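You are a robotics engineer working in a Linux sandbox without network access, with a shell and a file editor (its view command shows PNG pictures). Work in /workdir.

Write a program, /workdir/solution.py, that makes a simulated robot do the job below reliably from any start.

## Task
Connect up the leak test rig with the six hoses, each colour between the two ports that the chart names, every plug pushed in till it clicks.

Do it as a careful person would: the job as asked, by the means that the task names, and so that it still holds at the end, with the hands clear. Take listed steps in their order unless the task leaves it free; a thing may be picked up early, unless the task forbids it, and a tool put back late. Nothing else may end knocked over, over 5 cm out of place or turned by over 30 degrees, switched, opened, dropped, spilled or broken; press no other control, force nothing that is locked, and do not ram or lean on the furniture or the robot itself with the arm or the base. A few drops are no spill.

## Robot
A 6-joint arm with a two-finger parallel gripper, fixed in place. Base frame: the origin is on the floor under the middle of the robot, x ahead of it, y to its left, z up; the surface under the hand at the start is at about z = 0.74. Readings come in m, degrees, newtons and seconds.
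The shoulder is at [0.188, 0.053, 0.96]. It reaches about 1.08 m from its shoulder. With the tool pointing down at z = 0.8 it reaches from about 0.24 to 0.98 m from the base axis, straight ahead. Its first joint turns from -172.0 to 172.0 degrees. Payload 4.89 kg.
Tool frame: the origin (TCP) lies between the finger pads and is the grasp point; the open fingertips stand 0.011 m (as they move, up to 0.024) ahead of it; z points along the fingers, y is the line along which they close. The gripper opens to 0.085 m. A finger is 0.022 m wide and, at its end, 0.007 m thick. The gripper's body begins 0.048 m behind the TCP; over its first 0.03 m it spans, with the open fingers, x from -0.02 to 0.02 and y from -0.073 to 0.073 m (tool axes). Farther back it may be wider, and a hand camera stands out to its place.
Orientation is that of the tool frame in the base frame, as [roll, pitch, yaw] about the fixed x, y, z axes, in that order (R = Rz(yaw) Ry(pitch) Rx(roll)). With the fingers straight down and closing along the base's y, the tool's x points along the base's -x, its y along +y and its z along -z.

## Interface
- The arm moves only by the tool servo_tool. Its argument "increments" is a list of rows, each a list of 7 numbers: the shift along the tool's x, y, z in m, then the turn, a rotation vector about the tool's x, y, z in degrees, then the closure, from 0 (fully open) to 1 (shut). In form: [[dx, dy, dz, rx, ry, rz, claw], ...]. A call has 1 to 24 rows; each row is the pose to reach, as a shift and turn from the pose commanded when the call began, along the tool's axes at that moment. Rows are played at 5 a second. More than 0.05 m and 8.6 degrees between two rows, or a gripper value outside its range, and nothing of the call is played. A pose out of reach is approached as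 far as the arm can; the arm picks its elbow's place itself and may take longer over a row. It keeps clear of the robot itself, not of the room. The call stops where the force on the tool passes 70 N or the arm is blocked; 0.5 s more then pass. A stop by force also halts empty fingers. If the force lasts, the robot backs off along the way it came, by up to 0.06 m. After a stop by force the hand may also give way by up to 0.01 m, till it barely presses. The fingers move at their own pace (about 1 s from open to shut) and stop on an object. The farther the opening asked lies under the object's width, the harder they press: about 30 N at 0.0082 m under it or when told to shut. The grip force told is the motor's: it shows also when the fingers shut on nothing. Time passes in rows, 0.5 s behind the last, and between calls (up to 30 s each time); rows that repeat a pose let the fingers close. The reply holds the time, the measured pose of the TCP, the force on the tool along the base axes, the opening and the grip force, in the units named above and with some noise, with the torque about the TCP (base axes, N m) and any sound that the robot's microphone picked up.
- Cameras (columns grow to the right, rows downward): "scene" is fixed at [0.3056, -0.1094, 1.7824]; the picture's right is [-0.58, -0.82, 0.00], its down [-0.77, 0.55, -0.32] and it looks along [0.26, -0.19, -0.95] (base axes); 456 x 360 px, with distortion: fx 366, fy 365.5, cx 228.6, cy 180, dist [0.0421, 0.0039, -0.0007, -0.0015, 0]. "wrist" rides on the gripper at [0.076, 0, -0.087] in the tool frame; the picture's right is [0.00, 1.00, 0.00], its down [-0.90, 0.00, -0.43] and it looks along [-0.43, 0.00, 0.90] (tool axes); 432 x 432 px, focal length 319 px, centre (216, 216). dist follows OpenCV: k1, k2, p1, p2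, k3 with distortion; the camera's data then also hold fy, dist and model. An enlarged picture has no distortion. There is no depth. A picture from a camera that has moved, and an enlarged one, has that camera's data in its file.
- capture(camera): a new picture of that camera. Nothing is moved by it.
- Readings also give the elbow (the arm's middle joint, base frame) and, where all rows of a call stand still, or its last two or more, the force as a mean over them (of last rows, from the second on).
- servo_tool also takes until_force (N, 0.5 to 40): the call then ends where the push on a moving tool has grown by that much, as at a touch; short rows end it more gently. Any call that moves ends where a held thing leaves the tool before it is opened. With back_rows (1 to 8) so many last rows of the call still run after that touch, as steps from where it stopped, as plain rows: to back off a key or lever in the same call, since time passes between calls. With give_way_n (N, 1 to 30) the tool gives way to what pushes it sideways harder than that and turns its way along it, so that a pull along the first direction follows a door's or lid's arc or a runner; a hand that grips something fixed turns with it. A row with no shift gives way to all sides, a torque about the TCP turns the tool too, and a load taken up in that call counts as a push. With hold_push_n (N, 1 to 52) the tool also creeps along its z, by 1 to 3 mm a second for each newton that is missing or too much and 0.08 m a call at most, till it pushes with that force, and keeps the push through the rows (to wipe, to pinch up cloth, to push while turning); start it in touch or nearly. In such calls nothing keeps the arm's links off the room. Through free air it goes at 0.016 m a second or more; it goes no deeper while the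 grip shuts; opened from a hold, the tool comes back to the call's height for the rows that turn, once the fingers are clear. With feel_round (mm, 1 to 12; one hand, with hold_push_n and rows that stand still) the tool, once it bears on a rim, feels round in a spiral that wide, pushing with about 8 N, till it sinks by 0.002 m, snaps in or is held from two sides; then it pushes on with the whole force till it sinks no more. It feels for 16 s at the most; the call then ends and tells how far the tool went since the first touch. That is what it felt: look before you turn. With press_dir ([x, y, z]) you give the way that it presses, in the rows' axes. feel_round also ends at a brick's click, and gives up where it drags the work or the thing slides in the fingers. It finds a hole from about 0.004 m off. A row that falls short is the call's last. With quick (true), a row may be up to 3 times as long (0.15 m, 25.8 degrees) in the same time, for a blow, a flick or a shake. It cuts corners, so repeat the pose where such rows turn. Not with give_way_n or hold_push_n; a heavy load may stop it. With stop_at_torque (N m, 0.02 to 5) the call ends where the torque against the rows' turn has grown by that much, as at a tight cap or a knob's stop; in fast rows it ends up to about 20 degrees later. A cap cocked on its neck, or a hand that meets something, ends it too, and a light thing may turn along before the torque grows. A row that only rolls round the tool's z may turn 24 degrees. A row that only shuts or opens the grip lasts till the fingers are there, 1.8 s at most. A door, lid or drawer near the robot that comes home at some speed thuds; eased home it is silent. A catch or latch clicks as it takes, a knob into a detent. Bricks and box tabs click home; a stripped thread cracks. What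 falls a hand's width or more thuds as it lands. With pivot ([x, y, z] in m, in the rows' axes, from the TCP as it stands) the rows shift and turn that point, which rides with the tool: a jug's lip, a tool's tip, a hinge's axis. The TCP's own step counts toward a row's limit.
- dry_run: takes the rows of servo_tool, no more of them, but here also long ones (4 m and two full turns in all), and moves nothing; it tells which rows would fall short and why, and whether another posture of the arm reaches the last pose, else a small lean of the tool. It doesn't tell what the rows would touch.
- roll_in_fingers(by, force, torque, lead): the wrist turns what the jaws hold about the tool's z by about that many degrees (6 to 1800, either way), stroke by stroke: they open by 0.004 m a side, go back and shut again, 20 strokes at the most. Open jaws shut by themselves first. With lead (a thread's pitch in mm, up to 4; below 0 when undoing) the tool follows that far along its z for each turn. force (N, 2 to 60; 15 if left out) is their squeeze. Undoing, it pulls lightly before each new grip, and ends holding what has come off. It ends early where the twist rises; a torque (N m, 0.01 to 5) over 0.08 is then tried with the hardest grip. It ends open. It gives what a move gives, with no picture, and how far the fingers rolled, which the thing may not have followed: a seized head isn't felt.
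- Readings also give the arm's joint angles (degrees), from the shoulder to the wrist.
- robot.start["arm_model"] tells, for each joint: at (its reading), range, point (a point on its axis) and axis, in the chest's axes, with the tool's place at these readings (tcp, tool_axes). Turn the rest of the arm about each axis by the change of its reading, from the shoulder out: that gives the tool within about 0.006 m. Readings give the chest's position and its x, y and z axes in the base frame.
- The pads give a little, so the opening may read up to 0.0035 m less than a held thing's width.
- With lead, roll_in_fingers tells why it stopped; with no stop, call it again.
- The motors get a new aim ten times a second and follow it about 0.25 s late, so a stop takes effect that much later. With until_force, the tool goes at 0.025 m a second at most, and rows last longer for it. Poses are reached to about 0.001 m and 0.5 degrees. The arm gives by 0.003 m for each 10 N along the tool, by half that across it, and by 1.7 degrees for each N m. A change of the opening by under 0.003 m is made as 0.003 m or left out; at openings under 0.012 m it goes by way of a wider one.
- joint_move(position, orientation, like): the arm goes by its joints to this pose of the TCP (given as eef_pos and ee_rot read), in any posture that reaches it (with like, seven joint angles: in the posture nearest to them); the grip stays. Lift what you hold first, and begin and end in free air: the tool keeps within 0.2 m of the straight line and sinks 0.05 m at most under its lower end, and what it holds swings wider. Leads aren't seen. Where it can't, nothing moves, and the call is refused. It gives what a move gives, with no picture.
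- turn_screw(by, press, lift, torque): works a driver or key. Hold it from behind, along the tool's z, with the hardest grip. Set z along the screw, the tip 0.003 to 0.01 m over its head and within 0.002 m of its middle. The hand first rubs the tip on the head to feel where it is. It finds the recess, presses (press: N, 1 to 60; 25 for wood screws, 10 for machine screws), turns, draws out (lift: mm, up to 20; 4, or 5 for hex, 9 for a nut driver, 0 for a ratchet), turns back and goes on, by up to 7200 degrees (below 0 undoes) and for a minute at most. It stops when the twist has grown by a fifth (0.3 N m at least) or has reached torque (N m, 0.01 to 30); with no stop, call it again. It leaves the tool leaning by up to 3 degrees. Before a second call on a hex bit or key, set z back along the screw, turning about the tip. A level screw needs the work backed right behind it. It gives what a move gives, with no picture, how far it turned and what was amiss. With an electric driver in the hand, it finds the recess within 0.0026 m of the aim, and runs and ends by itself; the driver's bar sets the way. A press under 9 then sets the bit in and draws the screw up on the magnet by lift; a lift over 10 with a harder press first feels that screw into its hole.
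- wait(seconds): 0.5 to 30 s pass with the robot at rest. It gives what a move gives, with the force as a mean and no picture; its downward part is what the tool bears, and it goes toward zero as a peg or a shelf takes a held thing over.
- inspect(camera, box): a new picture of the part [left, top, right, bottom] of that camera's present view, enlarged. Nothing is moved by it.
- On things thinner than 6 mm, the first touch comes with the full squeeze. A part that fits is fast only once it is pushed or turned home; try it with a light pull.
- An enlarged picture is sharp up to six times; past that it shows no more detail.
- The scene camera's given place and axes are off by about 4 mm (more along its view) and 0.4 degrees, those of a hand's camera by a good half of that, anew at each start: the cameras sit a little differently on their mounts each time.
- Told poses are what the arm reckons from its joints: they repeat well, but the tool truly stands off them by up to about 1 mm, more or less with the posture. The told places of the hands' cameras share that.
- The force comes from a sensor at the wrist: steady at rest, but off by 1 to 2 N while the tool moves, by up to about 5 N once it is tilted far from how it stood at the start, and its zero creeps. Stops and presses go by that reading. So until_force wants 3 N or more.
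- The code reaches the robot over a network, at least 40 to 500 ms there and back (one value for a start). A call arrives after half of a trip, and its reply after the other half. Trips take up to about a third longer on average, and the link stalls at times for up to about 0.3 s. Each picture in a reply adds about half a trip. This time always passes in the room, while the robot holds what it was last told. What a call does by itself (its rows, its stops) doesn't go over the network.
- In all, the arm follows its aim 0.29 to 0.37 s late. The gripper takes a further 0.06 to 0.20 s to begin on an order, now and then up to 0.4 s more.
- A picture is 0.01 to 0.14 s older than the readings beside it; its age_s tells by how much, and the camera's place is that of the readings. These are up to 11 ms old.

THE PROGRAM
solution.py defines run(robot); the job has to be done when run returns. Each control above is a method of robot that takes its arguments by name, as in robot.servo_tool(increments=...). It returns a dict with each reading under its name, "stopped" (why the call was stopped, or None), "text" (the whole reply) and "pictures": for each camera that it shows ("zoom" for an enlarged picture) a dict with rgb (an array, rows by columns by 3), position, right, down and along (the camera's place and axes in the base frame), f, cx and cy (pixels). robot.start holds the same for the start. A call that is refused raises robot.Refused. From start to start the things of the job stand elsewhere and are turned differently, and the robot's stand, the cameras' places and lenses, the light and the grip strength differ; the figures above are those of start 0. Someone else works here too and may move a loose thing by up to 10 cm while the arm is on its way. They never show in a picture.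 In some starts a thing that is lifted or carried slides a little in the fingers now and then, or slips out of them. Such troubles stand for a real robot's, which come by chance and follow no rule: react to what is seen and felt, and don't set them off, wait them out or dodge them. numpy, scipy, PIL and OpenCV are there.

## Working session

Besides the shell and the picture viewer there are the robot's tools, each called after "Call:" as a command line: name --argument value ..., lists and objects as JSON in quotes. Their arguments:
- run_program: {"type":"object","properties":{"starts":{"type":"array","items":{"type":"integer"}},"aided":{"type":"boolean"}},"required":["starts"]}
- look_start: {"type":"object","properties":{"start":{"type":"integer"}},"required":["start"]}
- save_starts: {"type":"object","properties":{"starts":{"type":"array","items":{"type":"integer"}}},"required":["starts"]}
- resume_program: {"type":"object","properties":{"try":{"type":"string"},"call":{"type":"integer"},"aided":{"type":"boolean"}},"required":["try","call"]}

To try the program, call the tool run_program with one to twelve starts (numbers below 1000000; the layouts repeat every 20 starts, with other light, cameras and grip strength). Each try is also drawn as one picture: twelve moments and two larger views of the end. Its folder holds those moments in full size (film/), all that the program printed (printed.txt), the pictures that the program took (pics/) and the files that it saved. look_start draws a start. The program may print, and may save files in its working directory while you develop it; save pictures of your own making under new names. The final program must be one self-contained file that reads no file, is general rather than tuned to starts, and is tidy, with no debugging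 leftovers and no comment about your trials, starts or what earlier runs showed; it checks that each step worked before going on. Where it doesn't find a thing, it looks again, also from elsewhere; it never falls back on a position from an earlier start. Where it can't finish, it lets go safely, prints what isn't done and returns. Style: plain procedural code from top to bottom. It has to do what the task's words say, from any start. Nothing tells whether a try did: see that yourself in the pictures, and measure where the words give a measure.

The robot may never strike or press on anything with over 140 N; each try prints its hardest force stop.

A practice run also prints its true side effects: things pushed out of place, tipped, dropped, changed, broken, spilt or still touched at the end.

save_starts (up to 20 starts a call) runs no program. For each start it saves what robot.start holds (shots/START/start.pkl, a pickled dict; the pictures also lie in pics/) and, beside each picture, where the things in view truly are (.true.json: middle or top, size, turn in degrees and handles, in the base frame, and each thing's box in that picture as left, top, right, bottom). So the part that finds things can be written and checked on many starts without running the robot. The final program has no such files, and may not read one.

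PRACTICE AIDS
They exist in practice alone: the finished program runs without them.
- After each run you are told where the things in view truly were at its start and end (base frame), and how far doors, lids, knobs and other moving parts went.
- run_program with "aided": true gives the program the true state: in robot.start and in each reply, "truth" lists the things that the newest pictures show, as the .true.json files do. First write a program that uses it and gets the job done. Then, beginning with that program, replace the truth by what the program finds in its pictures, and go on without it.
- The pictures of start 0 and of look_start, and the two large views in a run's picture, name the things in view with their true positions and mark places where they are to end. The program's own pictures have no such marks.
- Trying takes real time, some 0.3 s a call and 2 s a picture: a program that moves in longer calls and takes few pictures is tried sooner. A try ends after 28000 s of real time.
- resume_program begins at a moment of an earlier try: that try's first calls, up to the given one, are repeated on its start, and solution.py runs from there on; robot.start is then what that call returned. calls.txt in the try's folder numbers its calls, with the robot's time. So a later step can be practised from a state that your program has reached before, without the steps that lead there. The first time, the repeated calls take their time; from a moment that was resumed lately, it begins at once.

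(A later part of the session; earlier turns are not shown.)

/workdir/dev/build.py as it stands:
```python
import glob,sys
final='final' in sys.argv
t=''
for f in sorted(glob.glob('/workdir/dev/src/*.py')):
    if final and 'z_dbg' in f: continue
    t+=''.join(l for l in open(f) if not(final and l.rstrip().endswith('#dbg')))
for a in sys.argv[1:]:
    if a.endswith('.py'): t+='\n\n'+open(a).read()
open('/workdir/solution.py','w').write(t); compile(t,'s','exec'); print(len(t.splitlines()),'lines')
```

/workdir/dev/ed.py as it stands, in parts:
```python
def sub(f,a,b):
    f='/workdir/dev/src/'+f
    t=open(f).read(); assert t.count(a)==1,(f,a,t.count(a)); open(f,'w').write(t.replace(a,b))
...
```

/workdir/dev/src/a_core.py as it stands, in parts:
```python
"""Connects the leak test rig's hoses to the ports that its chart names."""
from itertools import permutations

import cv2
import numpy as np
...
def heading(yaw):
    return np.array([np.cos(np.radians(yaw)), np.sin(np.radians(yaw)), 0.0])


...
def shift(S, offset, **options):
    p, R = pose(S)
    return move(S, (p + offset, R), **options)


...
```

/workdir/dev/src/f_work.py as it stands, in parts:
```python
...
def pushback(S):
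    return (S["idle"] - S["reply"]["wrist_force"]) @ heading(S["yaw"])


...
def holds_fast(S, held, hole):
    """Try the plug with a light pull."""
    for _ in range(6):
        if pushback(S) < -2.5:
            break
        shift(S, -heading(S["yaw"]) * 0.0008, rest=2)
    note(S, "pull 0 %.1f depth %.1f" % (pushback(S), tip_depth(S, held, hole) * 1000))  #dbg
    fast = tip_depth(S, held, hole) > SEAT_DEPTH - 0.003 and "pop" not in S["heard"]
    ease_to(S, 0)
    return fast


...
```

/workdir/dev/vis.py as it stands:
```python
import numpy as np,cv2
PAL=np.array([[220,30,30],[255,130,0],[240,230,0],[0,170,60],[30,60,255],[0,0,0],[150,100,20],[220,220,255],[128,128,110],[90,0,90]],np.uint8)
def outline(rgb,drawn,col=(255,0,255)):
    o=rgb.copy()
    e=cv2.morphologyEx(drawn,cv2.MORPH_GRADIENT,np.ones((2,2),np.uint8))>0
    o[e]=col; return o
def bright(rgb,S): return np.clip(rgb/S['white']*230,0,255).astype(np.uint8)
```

```bash
cd /workdir/dev; cat src/d_see.py src/e_plan.py
```

```text
# ---------------------------------------------------------------- seeing plugs

COLOURS = ["red", "orange", "yellow", "green", "blue", "black"]
HUES = {"red": (-25, 12), "orange": (12, 33), "yellow": (44, 66), "green": (95, 175), "blue": (205, 240),
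        "brass": (33, 44)}
KINDS = COLOURS + ["brass", "steel", "table", "unseen"]
BLUE, BLACK, BRASS, STEEL, TABLE, UNSEEN = range(4, 10)

# The plug from its hose to its tip, about the middle of its body: (from, to, radius there, radius here).
HOSE = (-0.031, -0.0205, 0.003, 0.003)
FERRULE = (-0.0205, -0.0105, 0.0040, 0.0056)
BODY = (-0.0105, 0.0105, 0.008, 0.008)
NUT = (0.0105, 0.0165, 0.0078, 0.0078)
NIPPLE = (0.0165, 0.0305, 0.003, 0.003)
PARTS = [HOSE, FERRULE, BODY, NUT, NIPPLE]
SHOULDER, TIP = NIPPLE[:2]
LYING_Z = TABLE_Z + 0.007


def hue_kinds(rgb):
    """For white-balanced pixels: the kind that their hue tells, or TABLE where they are pale."""
    hue, strength, _ = np.moveaxis(cv2.cvtColor(rgb.astype(np.float32), cv2.COLOR_RGB2HSV), -1, 0)
    hue = np.where(hue > 300, hue - 360, hue)
    kinds = np.full(hue.shape, TABLE, np.uint8)
    for name, (low, high) in HUES.items():
        kinds[(hue >= low) & (hue < high) & (strength > (0.43 if 20 < high < 70 else 0.3))] = KINDS.index(name)
    return kinds


def disc(radius):
    return cv2.getStructuringElement(cv2.MORPH_ELLIPSE, (2 * int(round(radius)) + 1,) * 2)


def pixel_kinds(S, pic):
    """What each pixel shows: one of the hose colours, brass, steel or the bare table."""
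    rgb = cv2.GaussianBlur(pic["rgb"].astype(np.float32), (0, 0), 0.6) / S["white"].astype(np.float32) + 0.002
    kinds = hue_kinds(rgb)
    logs = np.log(rgb)
    shade, tint = logs.mean(2), logs[..., 2] - logs[..., 0]
    scale = pic["f"] / np.linalg.norm(on_plane(pic, np.divide(shade.shape, 2), UP * TABLE_Z) - pic["at"])
    pale = kinds == TABLE
    grey = pale & (tint > -0.12)
    grey &= ~cv2.morphologyEx((grey & (shade > np.median(shade) - 0.3)).astype(np.uint8), cv2.MORPH_OPEN,
                              np.ones((int(0.02 * scale) | 1,) * 2, np.uint8)).astype(bool)
    plain = pale & ~grey
    for _ in range(2):
        small = cv2.resize(np.dstack([shade * plain, plain]).astype(np.float32), None, fx=1 / 8, fy=1 / 8,
                           interpolation=cv2.INTER_AREA)
        small = cv2.GaussianBlur(small, (0, 0), 0.02 * scale / 8) + 1e-4 * small.mean((0, 1)) + 1e-9
        lighter = shade - cv2.resize(small[..., 0] / small[..., 1], shade.shape[::-1])
        plain = pale & ~grey & (lighter > -0.3)
    kinds[grey] = STEEL
    dull = pale | (kinds == BLUE) & (tint < 0.45)
    kinds[dull & (lighter < -0.4) & (tint > -0.12 + 0.5 * (lighter + 0.5).clip(-0.6, 0))] = BLACK
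    return kinds


def part_weights(colour):
    """For each part of a plug of this colour, how much each kind of pixel speaks for it."""
    own = KINDS.index(colour)
    weights = np.full((len(PARTS), len(KINDS)), -0.3, np.float32)
    hose, ferrule, body, nut, nipple = weights
    weights[:, TABLE], weights[:, own], weights[:, UNSEEN] = -1.0, -1.0, 0.0
    hose[own] = body[own] = ferrule[STEEL] = nut[BRASS] = nipple[STEEL] = 1.0
    hose[BRASS] = body[BRASS] = -0.7
    hose[STEEL] = body[STEEL] = -0.2 if own == BLACK else -1.0
    nipple[[BLACK, BLUE]] = 0.3
    ferrule[BLACK] = max(ferrule[BLACK], -0.3) + 0.6
    nut[[KINDS.index("orange"), KINDS.index("yellow")]] = 0.4
    nut[TABLE] = -0.6
    return weights


def plug_axis(plug):
    return heading(plug["yaw"]) * np.cos(np.radians(plug["pitch"])) + UP * np.sin(np.radians(plug["pitch"]))


def seated_plug(S, port, colour):
    return {"colour": colour, "at": S["ports"][port] - heading(S["yaw"]) * SHOULDER, "yaw": S["yaw"],
            "pitch": 0.0, "roll": 0.0}


def plug_outlines(pic, plug):
    """(part, outline in sixteenths of a pixel) for the plug's parts, the farthest first."""
    axis, side = plug_axis(plug), heading(plug["yaw"] + 90)
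    top, eye = np.cross(axis, side), (pic["at"] - plug["at"]) @ axis
    outlines = []
    for k in sorted(range(len(PARTS)), key=lambda k: -abs(eye - (PARTS[k][0] + PARTS[k][1]) / 2)):
        start, end, wide, narrow = PARTS[k]
        angles = np.radians(np.arange(0, 360, 60 if PARTS[k] in (BODY, NUT) else 20) + plug["roll"])
        rim = np.outer(np.cos(angles), side) + np.outer(np.sin(angles), top)
        pixels = project(pic, plug["at"] + np.vstack([axis * start + rim * wide, axis * end + rim * narrow]))
        outlines.append((k, cv2.convexHull((pixels.clip(-3000, 3000) * 16).astype(np.int32))))
    return outlines


def plug_picture(pic, plug):
    """Each pixel of the plug numbered by its part, from 1."""
    drawn = np.zeros(pic["rgb"].shape[:2], np.uint8)
    for k, outline in plug_outlines(pic, plug):
        cv2.fillConvexPoly(drawn, outline, k + 1, shift=4)
    return drawn


def plug_support(pic, evidence, plug):
    """The summed evidence under the drawn plug."""
    drawn = plug_picture(pic, plug)
    x, y, w, h = cv2.boundingRect(drawn)
    v, u = np.nonzero(drawn[y:y + h, x:x + w])
    return float(evidence[v + y, u + x, drawn[v + y, u + x] - 1].sum())


def plug_area(pic, plug):
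    return 0.8 * cv2.contourArea(cv2.convexHull(np.vstack([o for _, o in plug_outlines(pic, plug)]))) / 256 + 1


def weigh(pic, colour):
    return cv2.GaussianBlur(part_weights(colour).T[pic["kinds"]], (0, 0), 1.0)


def fit_plug(views, plug, shifts, angles, penalty=lambda plug: 0.0, steps=(4, 2, 1, 0.5, 0.25)):
    """Nudge a plug by the shifts (1 mm each) and in the named angles until it covers its pixels best."""
    nudges = [("at", 0.001 * way) for way in shifts] + [(name, 8.0 if name == "roll" else 2.0) for name in angles]
    areas = [plug_area(pic, plug) for pic, _ in views]

    def merit(trial):
        return np.mean([plug_support(*view, trial) / area for view, area in zip(views, areas)]) - penalty(trial)

    best = merit(plug)
    for step in steps:
        for _ in range(12):
            before = best
            for name, change in nudges:
                for sign in (step, -step):
                    trial = dict(plug, **{name: plug[name] + sign * change})
                    score = merit(trial)
                    if score > best:
                        best, plug = score, trial
                        break
            if best < before + 1e-4:
                break
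    scores = [plug_support(*view, plug) / plug_area(view[0], plug) for view in views]
    return dict(plug, score=np.mean(scores), least=min(scores))


def sort_pixels(S, pic):
    """The picture with its pixel kinds, in which the rig, the seated plugs and the fingers are blanked out."""
    kinds = pixel_kinds(S, pic)
    pixels = np.dstack(np.meshgrid(np.arange(kinds.shape[1]), np.arange(kinds.shape[0])))
    along, out = rig_place(S, on_plane(pic, pixels, UP * LYING_Z))
    crossing = rig_place(S, on_plane(pic, pixels, S["ports"][0], heading(S["yaw"])))[0]
    beside = [np.abs(x - S["length"] / 2) - S["length"] / 2 for x in (along, crossing)]
    kinds[(out < 0.008) & (beside[0] < 0.04) | (out < 0) & (beside[1] < 0.04) | (out < -0.16)] = UNSEEN
    for port, colour in S["seated"].items():
        kinds[cv2.dilate(plug_picture(pic, seated_plug(S, port, colour)), disc(2)) > 0] = UNSEEN
    p, R = pose(S)
    for side in (1, -1):
        inner = S["reply"]["opening"] / 2 - 0.003
        corners = [(x, side * y, z) for x in (-0.014, 0.014)
                   for y, z in ((inner, 0.026), (inner + 0.013, 0.026), (inner, -0.05), (inner + 0.06, -0.04))]
        cv2.fillConvexPoly(kinds, cv2.convexHull(project(pic, p + np.array(corners) @ R.T).astype(np.int32)), UNSEEN)
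    return dict(pic, kinds=kinds)


def kinds_at(pic, points):
    pixels = project(pic, points).astype(np.float32)
    flat = pixels.reshape(len(pixels), -1, 2)
    return cv2.remap(pic["kinds"], flat, None, cv2.INTER_NEAREST, borderValue=UNSEEN).reshape(pixels.shape[:-1])


def spot_plugs(S, pic, colour):
    """Plugs of one colour on or near the table, by matching a flat pattern and then the solid shape."""
    v, u = np.nonzero(cv2.erode((pic["kinds"] == KINDS.index(colour)).astype(np.uint8), disc(1)))
    if len(u) < 30:
        return []
    along, out = (np.arange(max(x.min(), -0.5) - 0.045, min(x.max(), 1.1) + 0.045, 0.0015)
                  for x in rig_place(S, on_plane(pic, np.column_stack([u, v]), UP * LYING_Z)))
    if not len(along) or not len(out):
        return []
    layers = part_weights(colour)[:, kinds_at(pic, rig_point(S, *np.meshgrid(along, out), LYING_Z + 0.003))]
    x, y = np.meshgrid(*[np.arange(-22, 23) * 0.0015] * 2)
    turns, scores = np.arange(-180, 180, 15), []
    for turn in np.radians(turns):
        ahead, aside = -x * np.sin(turn) - y * np.cos(turn), x * np.cos(turn) - y * np.sin(turn)
        patterns = [((ahead >= a) & (ahead < b) & (np.abs(aside) < (r + q) / 2)).astype(np.float32)
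                    for a, b, r, q in PARTS]
        scores.append(sum(cv2.filter2D(layer, -1, pattern, borderType=cv2.BORDER_CONSTANT)
                          for layer, pattern in zip(layers, patterns)) / np.sum(patterns))
    best, which = np.max(scores, 0), np.argmax(scores, 0)
    views, found = [(pic, weigh(pic, colour))], []
    for _ in range(4):
        row, col = np.unravel_index(best.argmax(), best.shape)
        if best[row, col] < 0.12:
            break
        cv2.circle(best, (int(col), int(row)), 8, -1.0, -1)
        plug = {"colour": colour, "at": rig_point(S, along[col], out[row], LYING_Z), "eye": pic["at"],
                "yaw": S["yaw"] + turns[which[row, col]], "pitch": 0.0, "roll": 0.0}
        found.append(fit_plug(views, plug, [heading(plug["yaw"]), heading(plug["yaw"] + 90)], ["yaw"], steps=(2, 1)))
    return found


# ---------------------------------------------------------------- surveying the table

CELL = 0.0015
ALONG, OUT = np.meshgrid(np.arange(-0.36, 0.9, CELL), np.arange(-0.06, 0.5, CELL))


def open_ports(S, colour):
    return [port for port in S["chart"][colour] if port not in S["seated"]]


def port_along(S, port):
    return rig_place(S, S["ports"][port])[0]


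def overview(S, ends, out):
    """Four pictures from above, along a line that overshoots the rig's ends."""
    places = np.linspace(-ends, S["length"] + ends, 4) + 0.02 * (len(S["jobs"]) % 3 - 1)
    S["opening"] = FULL_OPENING
    pictures = []
    for along in places[::-1] if rig_place(S, pose(S)[0])[0] > S["length"] / 2 else places:
        move(S, aim(S, rig_point(S, along, out, TABLE_Z), S["yaw"], 15, 0.41, 0))
        pictures.append(sort_pixels(S, look(S)))
    return pictures


def loose_plugs(S, pictures, colour):
    found = []
    spotted = [plug for pic in pictures for plug in spot_plugs(S, pic, colour) if plug["score"] > 0.15]
    for plug in sorted(spotted, key=lambda plug: -plug["score"]):
        if all(np.linalg.norm(plug["at"] - other["at"]) > 0.014 for other in found):
            found.append(plug)
    return found[:len(open_ports(S, colour))]


def survey(S, colour):
    """Look down on the table, and farther afield if need be. Gives the pictures and the loose plugs by colour."""
    pictures = []
    for ends, out in ((0.09, 0.12), (0.1, 0.31), (0.2, 0.05)):
        pictures += overview(S, ends, out)
        found = any(plug["score"] > 0.3 for plug in loose_plugs(S, pictures, colour))
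        if found and (len(open_ports(S, colour)) == 1 or len(pictures) > 4):
            break
    plugs = {colour: loose_plugs(S, pictures, colour) for colour in S["chart"] if open_ports(S, colour)}
    keep(S, "survey", pictures=pictures, plugs=sum(plugs.values(), []))  #dbg
    note(S, "survey", *["%s %.2f(%.3f,%.3f,%d)" % (q["colour"], q["score"], *rig_place(S, q["at"]), wrap(q["yaw"] - S["yaw"])) for q in sum(plugs.values(), [])])  #dbg
    return pictures, plugs


def table_map(S, pictures):
    """What lies on the table, cell by cell, each cell taken from the nearest camera that sees it."""
    points = rig_point(S, ALONG, OUT, TABLE_Z + 0.004)
    kinds = np.array([kinds_at(pic, points) for pic in pictures])
    distances = np.array([np.linalg.norm(points - pic["at"], axis=-1) for pic in pictures]) + (kinds == UNSEEN)
    return np.take_along_axis(kinds, distances.argmin(0)[None], 0)[0]


def hose_pieces(S, table, colour, plugs):
    """The map's cells numbered by the pieces in which the hose shows; it is in one piece if nothing lies on it."""
    own = ((table == KINDS.index(colour)) & (OUT > 0.012)).astype(np.uint8)
    if colour == "black":
        own[cv2.dilate((table < BLACK).astype(np.uint8), disc(2)) > 0] = 0
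    for along, out in (rig_place(S, plug["at"]) for plug in plugs):
        own[np.hypot(ALONG - along, OUT - out) < 0.024] = 0
    own = cv2.dilate(cv2.morphologyEx(own, cv2.MORPH_OPEN, np.ones((2, 2), np.uint8)), disc(1))
    _, pieces, stats, _ = cv2.connectedComponentsWithStats(own)
    return pieces * (stats[:, cv2.CC_STAT_AREA] > 70)[pieces]


def clutter(table, colour, along, out):
    """The share of the table around that place which things other than this hose take up."""
    weights = np.exp(-((ALONG - along) ** 2 + (OUT - out) ** 2) / 0.0012)
    return np.average(~np.isin(table, (TABLE, UNSEEN, KINDS.index(colour))), weights=weights + 1e-12)


# ---------------------------------------------------------------- judging grips

GRIP_OPENING = 0.023
EASY_REACH = 0.85

# Outer points of the hand in the tool frame, with the fingers at GRIP_OPENING.
HAND = np.array([(x, side * y, z) for side in (1, -1) for x, y, z in (
    (0.011, 0.019, 0.024), (-0.011, 0.019, 0.024), (0.011, 0.025, 0.018), (-0.011, 0.025, 0.018),
    (0.014, 0.05, -0.02), (-0.014, 0.05, -0.02), (0.02, 0.07, -0.06), (-0.02, 0.07, -0.06),
    (-0.054, 0.018, -0.082), (-0.054, 0.018, -0.125), (0.1, 0.04, -0.082), (0.1, 0.04, -0.125),
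    (0.083, 0.0, -0.08), (-0.035, 0.035, -0.2), (0.035, 0.035, -0.2))])


def beyond_ends(S, along):
    return np.abs(along - S["length"] / 2) - S["length"] / 2


def overreach(point):
    return max(0.0, np.linalg.norm(point[:2]) - EASY_REACH)


def hits_rig(S, target):
    """Whether the hand would meet the rig, its chart or a connected plug, or leave the room around them."""
    points = target[0] + HAND @ target[1].T
    along, out = rig_place(S, points)
    if overhang(S, target) > 0 or out.min() < -0.18:
        return True
    top = TABLE_Z + np.select([out < -0.13, out < -0.009, out < 0.003, out < 0.008], [0.45, 0.146, 0.09, 0.009], -1)
    if np.any((points[:, 2] < top) & (beyond_ends(S, along) < 0.04)):
        return True
    low = (points[:, 2] < S["ports"][0, 2] + 0.012) & (out < 0.04)
    return any(np.any(low & (np.abs(along - port_along(S, port)) < 0.012)) for port in S["seated"])


def grip_pose(plug, lean, back):
    """The tool pose that takes the plug that far behind its middle, with the fingertips just under its axis."""
    point = plug["at"] - plug_axis(plug) * back
    slant = np.radians(lean + plug["pitch"])
    under = point[2] - max(TABLE_Z + 0.001, point[2] - 0.0065)
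    R = tool_axes(plug["yaw"], lean + plug["pitch"])
    return point - R[:, 2] * (FINGERTIP + (PAD_HALF * abs(np.sin(slant)) - under) / np.cos(slant)), R


def crowding(pictures, target, inner=0.0105):
    """How much of the fingers' way down is not seen to be free, from 0 to 1."""
    x, y, z = np.meshgrid(np.linspace(-PAD_HALF, PAD_HALF, 9), np.arange(inner, 0.026, 0.0012),
                          FINGERTIP - np.array([0.001, 0.004, 0.008, 0.014, 0.022, 0.032]), indexing="ij")
    swept = (y < 0.0195) | (z < FINGERTIP - 0.007)
    worst = 0.0
    for side in (1, -1):
        points = target[0] + np.stack([x, side * y, z], -1) @ target[1].T
        kinds = np.array([kinds_at(pic, points) for pic in pictures])
        blocked = swept & ~np.any(kinds == TABLE, 0) & ~np.all(kinds == UNSEEN, 0)
        worst = max(worst, blocked.any(2).mean())
    return worst


def plug_grips(S, pictures, plug):
    """(cost, tool pose) for each way to take the plug so that it can be pushed in, the best first."""
    pictures = [dict(pic, kinds=np.where(cv2.dilate(plug_picture(pic, plug), disc(1)), UNSEEN, pic["kinds"]))
                for pic in pictures]
    grips = []
    for lean in (15, 12, 20, 26):
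        for back in (0.003, 0.0, 0.007):
            target = grip_pose(plug, lean, back)
            if not hits_rig(S, target) and -20 < lean + plug["pitch"] < 32:
                cost = crowding(pictures, target) + 0.003 * abs(lean - 15) + 10 * abs(back - 0.003)
                grips.append((cost, target))
    return sorted(grips, key=lambda grip: grip[0])


def misses_at(misses, colour, point):
    return sum(c == colour and np.linalg.norm((q - point)[:2]) < 0.02 for c, q in misses)


def plug_risk(S, pictures, plug):
    """From 0 for a plug that lies free and is seen well, up to several for one that can hardly be taken."""
    grips = plug_grips(S, pictures, plug)
    return (3 * (grips[0][0] if grips else 1.0) + 2 * misses_at(S["misses"], plug["colour"], plug["at"])
            + 1.5 * max(0.0, 0.75 - plug["score"]) + overreach(plug["at"]))


# ---------------------------------------------------------------- choosing what to do next

# A hose springs into a U. Hung from one plug and lowered, it lays its other plug this far to the side.
SPAN = 0.095

# Ways to lower a hanging hose, measured from its first port toward the side that it curves to:
# where the held plug comes down (aside, out), where the free plug ends up (aside, out), and a cost.
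LANDINGS = [((0.02, 0.18), (0.14, 0.1), 0.0), ((0.0, 0.1), (0.112, 0.06), 0.15),
            ((0.1, 0.2), (0.157, 0.164), 0.1), ((-0.1, 0.2), (0.085, 0.04), 0.4)]


def first_port(S, colour, side):
    return min(S["chart"][colour]) if side > 0 else max(S["chart"][colour])


def work_order(S):
    """The unfinished hoses from one end of the rig on, so that free plugs land beyond the finished hoses.

    One that is begun comes first, and one that has long resisted comes last.
    """
    return sorted((colour for colour in S["chart"] if open_ports(S, colour)), key=lambda colour: (
        sum(job["aim"] == colour for job in S["jobs"]) // 16, len(open_ports(S, colour)),
        S["side"] * first_port(S, colour, S["side"])))


def work_zone(S, colour):
    """The map's cells that the hose sweeps over while it is connected."""
    aside = S["side"] * (ALONG - port_along(S, first_port(S, colour, S["side"])))
    width = np.ptp([port_along(S, port) for port in S["chart"][colour]])
    return (aside > -0.02) & (aside < max(0.19, width + 0.025)) & (OUT < 0.37)


def curve_side(S, plug, plugs):
    """1 if the hose curves to the right of this plug, -1 if to the left."""
    behind = [other["at"] - 0.12 * plug_axis(other) for other in plugs if other is not plug]
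    if not behind:
        return S["side"]
    return 1 if (behind[0] - plug["at"]) @ heading(plug["yaw"] - 90) > 0 else -1


def plan_landing(S, table, colour, side):
    """The first port of a hose that curves to this side, and where to lower it so that its other plug lies free."""
    port = first_port(S, colour, side)
    along, options = port_along(S, port), []
    for (aside, out), (end_aside, end_out), cost in LANDINGS:
        landing = (along + side * aside, out)
        cost += 4 * clutter(table, colour, along + side * end_aside, end_out)
        cost += 1.5 * clutter(table, colour, along + side * (aside + SPAN), out + 0.015)
        options.append((cost + 0.2 * S["landings"].count((colour, landing)), landing))
    return port, min(options)[1]


def plan_parking(S, table, plug, side):
    """Where to lay a hose down: on empty table, in easy reach, and out of the way of the hoses that come before it."""
    colour, order = plug["colour"], work_order(S)
    taken = ~np.isin(table, (TABLE, UNSEEN, KINDS.index(colour))) + 0.1 * (table == UNSEEN)
    zones = [work_zone(S, other) for other in order[:order.index(colour)]]
    options = []
    for middle in np.arange(-0.2, S["length"] + 0.14, 0.015):
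        for out in (0.02, 0.11, 0.15, 0.19, 0.23, 0.27):
            along = middle - side * SPAN / 2
            if out < 0.11 and beyond_ends(S, along) < 0.12:
                continue
            box = np.ix_(np.abs(OUT[:, 0] - out - 0.075) < 0.125, np.abs(ALONG[0] - middle) < SPAN / 2 + 0.035)
            overlaps = [min(1.0, 6 * zone[box].mean()) for zone in zones] + [0.0]
            cost = 30 * taken[box].mean() + 3 * overlaps[0] + max(overlaps) + out
            cost += 10 * max(overreach(rig_point(S, middle + end * SPAN / 2, out, TABLE_Z)) for end in (1, -1))
            options.append((cost + 0.2 * abs(along - rig_place(S, plug["at"])[0]), (along, out)))
    note(S, "parking", min(options))  #dbg
    return min(options)[1]


def choose(S, pictures, table, plugs):
    """The next job: to connect a plug, to park a hose that is in the way, or to free a plug that can't be taken."""
    aim_colour = work_order(S)[0]
    pieces = {colour: hose_pieces(S, table, colour, plugs[colour]) for colour in plugs}
    loose = [colour for colour in plugs if len(open_ports(S, colour)) == 2]
    blockers = [colour for colour in loose if aim_colour in loose and colour != aim_colour
                and np.count_nonzero(pieces[colour][work_zone(S, aim_colour)]) > 50]
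    near = cv2.dilate(np.any([pieces[colour] for colour in (aim_colour, *blockers)], 0).astype(np.uint8), disc(28))
    done = [(job["kind"], job["colour"]) for job in S["jobs"] if job["aim"] == aim_colour and job["changed"]]
    jobs = []
    for colour in plugs:
        urgency = 2.0 * len(blockers) if colour == aim_colour else 0.0
        if colour == aim_colour or colour in blockers:
            jobs.append((1.8 + urgency + 0.6 * done.count(("free", colour)), "free", colour, None))
        buried = 0.25 * min(3, len(np.unique(pieces[colour])) - 2) if colour in loose else 0.0
        for plug in plugs[colour]:
            risk = plug_risk(S, pictures, plug) + buried
            if colour == aim_colour:
                awkward = colour in loose and curve_side(S, plug, plugs[colour]) != S["side"]
                jobs.append((risk + urgency + 1.6 * awkward, "connect", colour, plug))
            if colour in loose and np.any(pieces[colour][near > 0]):
                jobs.append((risk + 1.2 * (colour not in blockers) + 0.6 * done.count(("park", colour)),
                             "park", colour, plug))
    note(S, "jobs", aim_colour, blockers, *["%s:%s %.2f" % (j[1], j[2], j[0]) for j in sorted(jobs, key=lambda job: job[0])[:6]])  #dbg
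    _, kind, colour, plug = min(jobs, key=lambda job: job[0])
    return {"aim": aim_colour, "kind": kind, "colour": colour, "plug": plug}
```

```bash
cd /workdir/dev; cat sm.py v.py v2.py lib.py ed.py; ls /workdir /workdir/tries 2>/dev/null | head -80; nproc
```

```text
# one line per attempt
import sys,re
for d in sys.argv[1].split(','):
    print('==',d); cur=''; prev=''; n=0; seats=[]
    def flush():
        global cur,prev
        if cur and ('-f' not in sys.argv or 'FAIL' in cur or 'MISS' in cur or 'free' in cur or '!' in cur): print(cur)
        cur=''
    for l in open(f'/workdir/runs/{d}/log.txt'):
        w=l.split(); k=w[1]; r=' '.join(w[2:])
        if k=='adjust': print('adjust',r)
        elif k=='names': x=[float(v) for v in re.findall(r'-?[\d.]+',r)]; print('names',*map(int,x[:12]),'min %.2f'%min(x[12:24]),'margin %.2f'%min(a-b for a,b in zip(x[12:24],x[24:36])),'white',*x[36:])
        elif k=='keep': n=w[2]
        elif k=='CHOSE': flush(); cur='#%s %s:'%(n,r)
        elif k=='close': cur+=' '+' '.join(w[3:])
        elif k=='grip': cur+=' c'+w[3][:4]
        elif k=='seat': seats.append('%.2f/%.1f'%(float(w[3]),float(w[4])))
        elif k=='down' and float(re.findall(r'-?[\d.]+',r)[2])>1.5: cur+=' !down'+re.findall(r'-?[\d.]+',r)[2]
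        elif k=='hand': x=[float(v) for v in re.findall(r'-?[\d.]+(?:e-\d+)?',r)]; cur+=' | h%.2f(%.1f,%.1f,%.1f,p%.0f)'%tuple(x[:5])
        elif k=='rings' and not r: cur+=' noring'
        elif k in('touch','felt','push'): cur+=' %s%s'%(k[0],w[3])
        elif k=='pull': cur+=' pull%s'%w[3]
        elif k=='mv':
            if 'snap' in l: cur+=' S'
            if 'pop' in l: cur+=' !POP'
            if 'thud' in l: cur+=' !thud'
            if 'stopped' in l and ("'until_force': 7" in l or "'until_force': 8" in l or "'until_force'" not in l) and 'feel' not in l: cur+=' !stop:'+l[l.index('stopped'):].strip()[15:45]
        elif k.isupper(): cur+=' '+k+(' '+r if k!='FAILED' else '')
    flush(); print('seats',*seats)
# v.py run cols scale sel[,sel] [k]   sel = tag or number or a-b
from lib import *
ims=[]
for d in sys.argv[1].split(','):
  for k in kept(d):
    for s in sys.argv[4].split(','):
        if s==k['tag'] or s==str(k['n']) or ('-' in s and int(s.split('-')[0])<=k['n']<=int(s.split('-')[1])):
            ims+=tiles(k,draw='n' not in sys.argv[5:])
            if 'k' in sys.argv[5:]: ims+=tiles(k,True)
mont(ims[:48],int(sys.argv[2]),'/workdir/pics/a.png',float(sys.argv[3]))
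# last survey of runs as a stitched top view
from lib import *
def top(k,res=0.0016):
    k=dec(k); S=k['S']; A,O=np.meshgrid(np.arange(-0.36,0.94,res),np.arange(-0.06,0.42,res)); P=rig_point(S,A,O,0.747)
    out=np.zeros(A.shape+(3,),np.uint8); best=np.full(A.shape,9.)
    for p in k['pictures']:
        px=project(p,P).astype(np.float32); im=bright(p['rgb'],S)
        for q in k.get('plugs',[]): im=outline(im,plug_picture(p,q))
        d=np.hypot(A-rig_place(S,p["at"])[0],O-rig_place(S,p["at"])[1])+9*((px<0)|(px>431)).any(2); m=d<best; best[m]=d[m]
        out[m]=cv2.remap(im,px,None,cv2.INTER_LINEAR)[m]
    out=np.ascontiguousarray(out[...,::-1]); cv2.putText(out,'%d'%k['n'],(3,out.shape[0]-8),0,0.6,(0,0,255),2); return out
if __name__=='__main__':
    ims=[]
    for a in sys.argv[1].split(','):
        d,_,sel=a.partition(':'); L=[k for k in kept(d) if k['tag']=='survey']
        L=L[-1:] if not sel else L if sel=='all' else [k for k in L if str(k['n']) in sel.split('+')]
        for k in L: im=top(k); cv2.putText(im,d[4:],(60,im.shape[0]-8),0,0.6,(0,0,255),2); ims.append(im)
    mont(ims[:16],2,'/workdir/pics/a.png',float(sys.argv[2]) if len(sys.argv)>2 else None)
import glob,pickle,sys,os
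sys.path.insert(0,'/workdir/dev')
for f in sorted(glob.glob('/workdir/dev/src/*.py')):
    if 'z_dbg' not in f: exec(compile(open(f).read(),f,'exec'))
from vis import *
from mont import mont
np.set_printoptions(precision=4,suppress=True,linewidth=200)
def note(*a,**k): pass
keep=note
def rundir(d): return d if os.path.isdir(d) else '/workdir/runs/'+d
def kept(d):
    L=[]
    with open(rundir(d)+'/keep.pkl','rb') as o:
        while True:
            try: k=pickle.load(o)
            except EOFError: break
            L.append(k)
    return L
def dec(k):
    k['pictures']=[dict(p,rgb=cv2.imdecode(p['rgb'],1),kinds=None if p['kinds'] is None else cv2.imdecode(p['kinds'],0)) if p['rgb'].ndim<3 else p for p in k['pictures']]
    k['S']['reply']=k['reply']
    return k
def tiles(k,kinds=False,draw=True):
    out=[]
    for p in dec(k)['pictures']:
        im=bright(p['rgb'],k['S']) if not kinds else PAL[p['kinds']]
        for q in k.get('plugs',[]) if draw else []: im=outline(im,plug_picture(p,q))
        im=np.ascontiguousarray(im[::-1,::-1,::-1]); cv2.putText(im,'%d %s'%(k['n'],k['tag']),(3,420),0,0.6,(0,0,255),2); out.append(im)
    return out
def sub(f,a,b):
    f='/workdir/dev/src/'+f
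    t=open(f).read(); assert t.count(a)==1,(f,a,t.count(a)); open(f,'w').write(t.replace(a,b))
def func(f,name,new):
    import re
    f='/workdir/dev/src/'+f
    t=open(f).read(); i=t.index('\ndef '+name+'(')+1
    m=re.search(r'\n\n\n(?=\S)',t[i:]); j=i+m.start()+1 if m else len(t)
    open(f,'w').write(t[:i]+new.strip('\n')+'\n'+t[j:])
/workdir:
dev
pics
runs
shots
solution.py
start0
2
```

```bash
cd /workdir/dev; python3 - <<'E'
from ed import *
sub('f_work.py','''    for _ in range(6):
        if pushback(S) < -2.5:
            break
        shift(S, -heading(S["yaw"]) * 0.0008, rest=2)''','''    for _ in range(10):
        if pushback(S) < -2:
            break
        shift(S, -heading(S["yaw"]) * 0.0005, rest=2)''')
sub('a_core.py','from itertools import permutations\n\n','')
E
grep -n permutations src/*.py; python3 build.py; python3 -m pyflakes /workdir/solution.py 2>&1 | head; ls /workdir/runs | tail -8
```

```text
1314 lines
python3.13: No module named pyflakes
015_start15
015_start8
016_start13
016_start15
016_start2
016_start4
016_start7
016_start8
```

Call:
run_program --starts '[33,30,31,32,29,36]'

```text
start 33: the program ran to its end; ended at 1695 s after 870 calls; force stops 0; side effects: none; picture: runs/017_start33/film.png
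truly, at the start (base frame, m): red hose middle [0.14, 0.797, 0.752]; red hose plug middle [0.228, 0.863, 0.747], turned -73.0 degrees; red hose plug middle [0.247, 0.802, 0.747], turned -73.0 degrees; yellow hose middle [0.361, 0.587, 0.744]; yellow hose plug middle [0.387, 0.696, 0.747], turned -28.0 degrees; yellow hose plug middle [0.436, 0.663, 0.747], turned -28.0 degrees; blue hose middle [0.075, 0.709, 0.744]; blue hose plug middle [0.107, 0.814, 0.747], turned -34.0 degrees; blue hose plug middle [0.16, 0.779, 0.747], turned -34.0 degrees; green hose middle [0.223, 0.646, 0.744]; green hose plug middle [0.269, 0.747, 0.747], turned -42.0 degrees; green hose plug middle [0.317, 0.704, 0.747], turned -42.0 degrees; orange hose middle [0.596, 0.411, 0.744]; orange hose plug middle [0.58, 0.52, 0.747], turned -9.0 degrees; orange hose plug middle [0.643, 0.51, 0.747], turned -9.0 degrees; black hose middle [0.443, 0.507, 0.744]
truly, at the end (base frame, m): red hose middle [0.19, 0.81, 0.775]; red hose plug middle [0.204, 0.938, 0.78], turned -44.0 degrees; red hose plug middle [0.313, 0.829, 0.78], turned -46.0 degrees; yellow hose middle [0.221, 0.777, 0.766]; yellow hose plug middle [0.245, 0.897, 0.78], turned -45.0 degrees; yellow hose plug middle [0.339, 0.802, 0.78], turned -45.0 degrees; blue hose middle [0.282, 0.73, 0.768]; blue hose plug middle [0.272, 0.87, 0.78], turned -43.0 degrees; blue hose plug middle [0.421, 0.72, 0.78], turned -46.0 degrees; green hose middle [0.343, 0.653, 0.765]; green hose plug middle [0.381, 0.761, 0.78], turned -44.0 degrees; green hose plug middle [0.449, 0.693, 0.78], turned -45.0 degrees; orange hose middle [0.444, 0.551, 0.768]; orange hose plug middle [0.475, 0.666, 0.78], turned -44.0 degrees; orange hose plug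 middle [0.557, 0.584, 0.78], turned -45.0 degrees; black hose middle [0.478, 0.517, 0.767]
All six hoses are connected as the chart says.
15 pcccccccpcccccc

start 30: the program ran to its end; ended at 1517 s after 870 calls; force stops 0; side effects: none; picture: runs/017_start30/film.png
truly, at the start (base frame, m): red hose middle [0.631, 0.022, 0.744]; red hose plug middle [0.714, 0.095, 0.747], turned -65.0 degrees; red hose plug middle [0.741, 0.037, 0.747], turned -65.0 degrees; yellow hose middle [0.645, -0.196, 0.744]; yellow hose plug middle [0.74, -0.14, 0.747], turned -76.0 degrees; yellow hose plug middle [0.755, -0.202, 0.747], turned -76.0 degrees; blue hose middle [0.659, 0.197, 0.744]; blue hose plug middle [0.751, 0.258, 0.747], turned -73.0 degrees; blue hose plug middle [0.769, 0.197, 0.747], turned -73.0 degrees; green hose middle [0.63, -0.101, 0.744]; green hose plug middle [0.709, -0.024, 0.747], turned -63.0 degrees; green hose plug middle [0.738, -0.081, 0.747], turned -63.0 degrees; orange hose middle [0.644, -0.467, 0.744]; orange hose plug middle [0.732, -0.401, 0.747], turned -71.0 degrees; orange hose plug middle [0.754, -0.462, 0.747], turned -71.0 degrees; black hose middle [0.585, -0.307, 0.744]
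truly, at the end (base frame, m): red hose middle [0.708, 0.093, 0.765]; red hose plug middle [0.807, 0.169, 0.78], turned -89.0 degrees; red hose plug middle [0.807, 0.015, 0.78], turned -91.0 degrees; yellow hose middle [0.706, 0.045, 0.766]; yellow hose plug middle [0.807, 0.111, 0.78], turned -90.0 degrees; yellow hose plug middle [0.807, -0.023, 0.78], turned -91.0 degrees; blue hose middle [0.715, -0.032, 0.769]; blue hose plug middle [0.807, 0.073, 0.78], turned -89.0 degrees; blue hose plug middle [0.807, -0.139, 0.78], turned -91.0 degrees; green hose middle [0.704, -0.127, 0.768]; green hose plug middle [0.807, -0.081, 0.78], turned -90.0 degrees; green hose plug middle [0.807, -0.177, 0.78], turned -91.0 degrees; orange hose middle [0.705, -0.272, 0.765]; orange hose plug middle [0.807, -0.215, 0.78], turned -90.0 degrees; orange hose plug middle [0.807, -0.331, 0.78], turned -91.0 degrees; black hose middle [0.704, -0.32, 0.768]
All six hoses are connected as the chart says.
15 pccpccccpcccccc

start 31: the program ran to its end; ended at 1556 s after 865 calls; force stops 0; side effects: none; picture: runs/017_start31/film.png
truly, at the start (base frame, m): red hose middle [0.655, 0.022, 0.744]; red hose plug middle [0.764, 0.005, 0.747], turned -115.0 degrees; red hose plug middle [0.737, -0.053, 0.747], turned -115.0 degrees; yellow hose middle [0.668, -0.247, 0.746]; yellow hose plug middle [0.774, -0.235, 0.747], turned -101.0 degrees; yellow hose plug middle [0.773, -0.285, 0.748], turned -94.0 degrees; blue hose middle [0.714, 0.153, 0.744]; blue hose plug middle [0.824, 0.159, 0.747], turned -104.0 degrees; blue hose plug middle [0.809, 0.097, 0.747], turned -104.0 degrees; green hose middle [0.674, -0.141, 0.744]; green hose plug middle [0.78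, -0.122, 0.747], turned -99.0 degrees; green hose plug middle [0.777, -0.185, 0.747], turned -98.0 degrees; orange hose middle [0.593, -0.475, 0.744]; orange hose plug middle [0.699, -0.443, 0.747], turned -90.0 degrees; orange hose plug middle [0.699, -0.507, 0.747], turned -90.0 degrees; black hose middle [0.716, -0.273, 0.744]
truly, at the end (base frame, m): red hose middle [0.757, -0.007, 0.764]; red hose plug middle [0.857, 0.069, 0.78], turned -89.0 degrees; red hose plug middle [0.857, -0.084, 0.78], turned -91.0 degrees; yellow hose middle [0.756, -0.054, 0.766]; yellow hose plug middle [0.857, 0.011, 0.78], turned -90.0 degrees; yellow hose plug middle [0.857, -0.123, 0.78], turned -90.0 degrees; blue hose middle [0.765, -0.132, 0.769]; blue hose plug middle [0.857, -0.027, 0.78], turned -88.0 degrees; blue hose plug middle [0.857, -0.238, 0.78], turned -91.0 degrees; green hose middle [0.754, -0.227, 0.768]; green hose plug middle [0.858, -0.181, 0.78], turned -90.0 degrees; green hose plug middle [0.857, -0.276, 0.78], turned -91.0 degrees; orange hose middle [0.755, -0.371, 0.764]; orange hose plug middle [0.858, -0.315, 0.78], turned -90.0 degrees; orange hose plug middle [0.858, -0.43, 0.78], turned -91.0 degrees; black hose middle [0.754, -0.419, 0.767]
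All six hoses are connected as the chart says.
14 pccccpcccccccc

start 32: the program ran to its end; ended at 1807 s after 980 calls; force stops 0; side effects: none; picture: runs/017_start32/film.png
truly, at the start (base frame, m): red hose middle [0.45, 0.474, 0.744]; red hose plug middle [0.534, 0.55, 0.747], turned -71.0 degrees; red hose plug middle [0.555, 0.49, 0.747], turned -71.0 degrees; yellow hose middle [0.647, 0.313, 0.744]; yellow hose plug middle [0.722, 0.395, 0.747], turned -61.0 degrees; yellow hose plug middle [0.753, 0.339, 0.747], turned -61.0 degrees; blue hose middle [0.348, 0.492, 0.744]; blue hose plug middle [0.422, 0.573, 0.747], turned -59.0 degrees; blue hose plug middle [0.455, 0.518, 0.747], turned -59.0 degrees; green hose middle [0.504, 0.354, 0.744]; green hose plug middle [0.599, 0.41, 0.747], turned -76.0 degrees; green hose plug middle [0.614, 0.348, 0.747], turned -76.0 degrees; orange hose middle [0.768, 0.134, 0.744]; orange hose plug middle [0.861, 0.185, 0.747], turned -79.0 degrees; orange hose plug middle [0.88, 0.13, 0.747], turned -77.0 degrees; black hose middle [0.647, 0.277, 0.748]
truly, at the end (base frame, m): red hose middle [0.51, 0.492, 0.764]; red hose plug middle [0.522, 0.62, 0.78], turned -45.0 degrees; red hose plug middle [0.63, 0.511, 0.78], turned -47.0 degrees; yellow hose middle [0.539, 0.459, 0.766]; yellow hose plug middle [0.563, 0.578, 0.78], turned -45.0 degrees; yellow hose plug middle [0.657, 0.484, 0.78], turned -47.0 degrees; blue hose middle [0.6, 0.411, 0.769]; blue hose plug middle [0.59, 0.551, 0.78], turned -43.0 degrees; blue hose plug middle [0.74, 0.402, 0.78], turned -47.0 degrees; green hose middle [0.658, 0.337, 0.77]; green hose plug middle [0.699, 0.443, 0.78], turned -45.0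 degrees; green hose plug middle [0.767, 0.375, 0.78], turned -46.0 degrees; orange hose middle [0.76, 0.235, 0.768]; orange hose plug middle [0.793, 0.348, 0.78], turned -45.0 degrees; orange hose plug middle [0.875, 0.266, 0.78], turned -47.0 degrees; black hose middle [0.794, 0.2, 0.774]
All six hoses are connected as the chart says.
19 ppcccc-p-fpcccccccc

start 29: the program ran to its end; ended at 2416 s after 1049 calls; force stops 0; side effects: none; picture: runs/017_start29/film.png
truly, at the start (base frame, m): red hose middle [0.644, -0.28, 0.744]; red hose plug middle [0.727, -0.353, 0.747], turned -148.0 degrees; red hose plug middle [0.673, -0.387, 0.747], turned -148.0 degrees; yellow hose middle [0.422, -0.465, 0.744]; yellow hose plug middle [0.519, -0.517, 0.747], turned -135.0 degrees; yellow hose plug middle [0.474, -0.563, 0.747], turned -135.0 degrees; blue hose middle [0.798, -0.193, 0.744]; blue hose plug middle [0.865, -0.28, 0.747], turned -159.0 degrees; blue hose plug middle [0.805, -0.303, 0.747], turned -159.0 degrees; green hose middle [0.495, -0.369, 0.744]; green hose plug middle [0.596, -0.413, 0.747], turned -131.0 degrees; green hose plug middle [0.554, -0.461, 0.747], turned -131.0 degrees; orange hose middle [0.271, -0.64, 0.744]; orange hose plug middle [0.343, -0.715, 0.747], turned -152.0 degrees; orange hose plug middle [0.327, -0.728, 0.747], turned -132.0 degrees; black hose middle [0.391, -0.571, 0.744]
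truly, at the end (base frame, m): red hose middle [0.67, -0.329, 0.768]; red hose plug middle [0.796, -0.346, 0.78], turned -134.0 degrees; red hose plug middle [0.687, -0.454, 0.78], turned -136.0 degrees; yellow hose middle [0.636, -0.363, 0.765]; yellow hose plug middle [0.755, -0.387, 0.78], turned -134.0 degrees; yellow hose plug middle [0.661, -0.481, 0.78], turned -135.0 degrees; blue hose middle [0.588, -0.424, 0.768]; blue hose plug middle [0.728, -0.414, 0.78], turned -133.0 degrees; blue hose plug middle [0.579, -0.563, 0.78], turned -136.0 degrees; green hose middle [0.511, -0.484, 0.766]; green hose plug middle [0.619, -0.522, 0.78], turned -135.0 degrees; green hose plug middle [0.552, -0.59, 0.78], turned -135.0 degrees; orange hose middle [0.41, -0.586, 0.768]; orange hose plug middle [0.525, -0.617, 0.78], turned -134.0 degrees; orange hose plug middle [0.443, -0.699, 0.78], turned -135.0 degrees; black hose middle [0.376, -0.619, 0.766]
All six hoses are connected as the chart says.
22 pp--p--fpccccccpcccccc

start 36: the program ran to its end; ended at 1863 s after 953 calls; force stops 0; side effects: none; picture: runs/017_start36/film.png
truly, at the start (base frame, m): red hose middle [0.665, -0.014, 0.744]; red hose plug middle [0.747, 0.06, 0.747], turned -65.0 degrees; red hose plug middle [0.775, 0.003, 0.747], turned -65.0 degrees; yellow hose middle [0.665, -0.225, 0.744]; yellow hose plug middle [0.772, -0.196, 0.747], turned -92.0 degrees; yellow hose plug middle [0.77, -0.26, 0.747], turned -92.0 degrees; blue hose middle [0.574, 0.173, 0.744]; blue hose plug middle [0.684, 0.164, 0.747], turned -112.0 degrees; blue hose plug middle [0.66, 0.104, 0.747], turned -111.0 degrees; green hose middle [0.68, -0.112, 0.744]; green hose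 plug middle [0.776, -0.059, 0.747], turned -78.0 degrees; green hose plug middle [0.789, -0.122, 0.747], turned -78.0 degrees; orange hose middle [0.672, -0.436, 0.744]; orange hose plug middle [0.782, -0.45, 0.747], turned -114.0 degrees; orange hose plug middle [0.755, -0.509, 0.747], turned -114.0 degrees; black hose middle [0.627, -0.342, 0.744]
truly, at the end (base frame, m): red hose middle [0.708, 0.044, 0.765]; red hose plug middle [0.807, 0.119, 0.78], turned -90.0 degrees; red hose plug middle [0.807, -0.034, 0.78], turned -91.0 degrees; yellow hose middle [0.706, -0.004, 0.767]; yellow hose plug middle [0.807, 0.061, 0.78], turned -89.0 degrees; yellow hose plug middle [0.807, -0.072, 0.78], turned -92.0 degrees; blue hose middle [0.715, -0.082, 0.769]; blue hose plug middle [0.807, 0.022, 0.78], turned -88.0 degrees; blue hose plug middle [0.807, -0.188, 0.78], turned -92.0 degrees; green hose middle [0.704, -0.177, 0.767]; green hose plug middle [0.807, -0.131, 0.78], turned -90.0 degrees; green hose plug middle [0.807, -0.226, 0.78], turned -90.0 degrees; orange hose middle [0.705, -0.322, 0.764]; orange hose plug middle [0.807, -0.265, 0.78], turned -90.0 degrees; orange hose plug middle [0.808, -0.381, 0.78], turned -90.0 degrees; black hose middle [0.704, -0.372, 0.767]
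All six hoses are connected as the chart says.
17 ppccccccpcccccccc
```

```bash
cd /workdir/dev; R=017_start33,017_start30,017_start31,017_start32,017_start29,017_start36; python3 sm.py $R -f; grep -il "blocked\|leant" /workdir/runs/017*/log.txt /workdir/runs/017*/*.txt; python3 v2.py $R 0.9
```

```text
== 017_start33
adjust 50 0.571 [ 0.173 -0.373 3.477 -2.909 -2.185 -2.15 ] [0.212 0.947 0.781] 45.073 0.539
names 0 3 8 10 4 1 7 5 2 6 11 9 min 0.69 margin 0.22 white 193.0 192.0 195.0
#25 connect black: 0.93/0.92 s0.477 d0.048 z0.7470 yaw15 pitch0.0 roll6 c0.36 c0.32 LAND 11 [0.52 0.18] !thud !stop:16: the held thing left the to FAILED
seats 0.83/1.5 0.92/1.5 0.92/1.5 0.90/1.5 0.92/2.0 0.91/2.0 0.90/1.5 0.85/1.5 0.88/2.0 0.85/1.5 0.93/1.5 0.91/1.5
== 017_start30
adjust 49 0.288 [-1.469 0.672 3.622 -1.643 -2.801 4.138] [0.819 0.17 0.78 ] 0.021 0.539
names 0 3 8 10 4 1 7 5 2 6 11 9 min 0.59 margin 0.05 white 228.0 217.0 204.0
seats 0.86/1.5 0.94/1.5 0.91/1.5 0.86/1.5 0.90/1.5 0.94/1.5 0.78/1.5 0.81/1.5 0.90/1.5 0.89/1.5 0.94/1.5 0.88/1.5
== 017_start31
adjust 50 0.410 [-0.024 1.03 -0.301 3.001 1.476 0.392] [0.871 0.068 0.781] 0.035 0.538
names 0 3 8 10 4 1 7 5 2 6 11 9 min 0.62 margin 0.17 white 222.0 222.0 216.0
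seats 0.85/1.5 0.93/1.0 0.90/1.0 0.83/1.0 0.88/1.0 0.92/1.0 0.79/1.0 0.80/1.0 0.87/1.0 0.89/1.0 0.88/1.0 0.85/1.0
== 017_start32
adjust 51 0.595 [-3.177 -2.876 -2.532 0.364 1.176 -2.115] [0.532 0.628 0.78 ] 45.015 0.538
names 0 3 8 10 4 1 7 5 2 6 11 9 min 0.81 margin 0.23 white 227.0 222.0 217.0
#48 park black: 0.85/0.80 s0.405 d0.105 z0.7485 yaw-31 pitch4.0 roll12 c0.56 MISSED 
#53 park black: 0.87/0.80 s0.405 d0.104 z0.7475 yaw-32 pitch7.0 roll8 c0.57 MISSED 
#55 free black: DRAG [0.347 0.142] [0.289 0.16 ]
seats 0.85/1.0 0.93/1.5 0.88/1.5 0.88/1.5 0.90/1.0 0.92/1.0 0.87/1.0 0.89/1.0 0.87/2.0 0.87/2.0 0.92/1.0 0.85/1.0
== 017_start29
adjust 51 0.612 [ 1.331 -1.947 3.481 -0.245 5.323 -1.494] [ 0.805 -0.353 0.78 ] -44.912 0.538
names 0 3 8 10 4 1 7 5 2 6 11 9 min 0.84 margin 0.24 white 207.0 199.0 192.0
#28 park orange: 0.91/0.91 s0.602 d0.079 z0.7475 yaw3 pitch0.0 roll24 c0.64 MISSED 
#30 park orange: 0.91/0.90 s0.581 d0.078 z0.7470 yaw-18 pitch-1.0 roll36 c0.59 MISSED 
#35 park orange: 0.90/0.89 s0.581 d0.078 z0.7478 yaw-18 pitch-0.5 roll38 c0.59 MISSED 
#37 park orange: 0.92/0.91 s0.602 d0.079 z0.7475 yaw4 pitch0.0 roll26 c0.62 MISSED 
#39 free orange: DRAG [0.563 0.133] [0.545 0.19 ]
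seats 0.77/1.0 0.91/1.5 0.86/1.0 0.87/1.5 0.94/1.5 0.90/2.0 0.89/1.5 0.85/1.5 0.79/2.0 0.89/1.5 0.93/1.5 0.92/1.5
== 017_start36
adjust 50 0.571 [-0.586 0.23 -4.033 -0.213 -1.079 4.707] [0.82 0.12 0.781] -0.047 0.538
names 0 3 8 10 4 1 7 5 2 6 11 9 min 0.81 margin 0.22 white 232.0 226.0 217.0
#81 connect black: 0.94/0.94 s-0.173 d0.020 z0.7460 yaw-5 pitch-2.5 roll94 c0.00 c0.00 LAND 9 [0.46 0.18] !stop:2: the held thing left the too FAILED
#84 connect black: 0.94/0.94 s-0.174 d0.024 z0.7452 yaw-8 pitch-2.5 roll32 c0.00 c0.00 LAND 9 [0.54 0.2 ] !stop:9: the held thing left the too FAILED
seats 0.86/1.5 0.92/1.5 0.89/2.0 0.85/1.5 0.87/1.5 0.89/1.5 0.82/1.5 0.84/1.0 0.87/2.0 0.83/1.5 0.89/1.0 0.88/1.0
```

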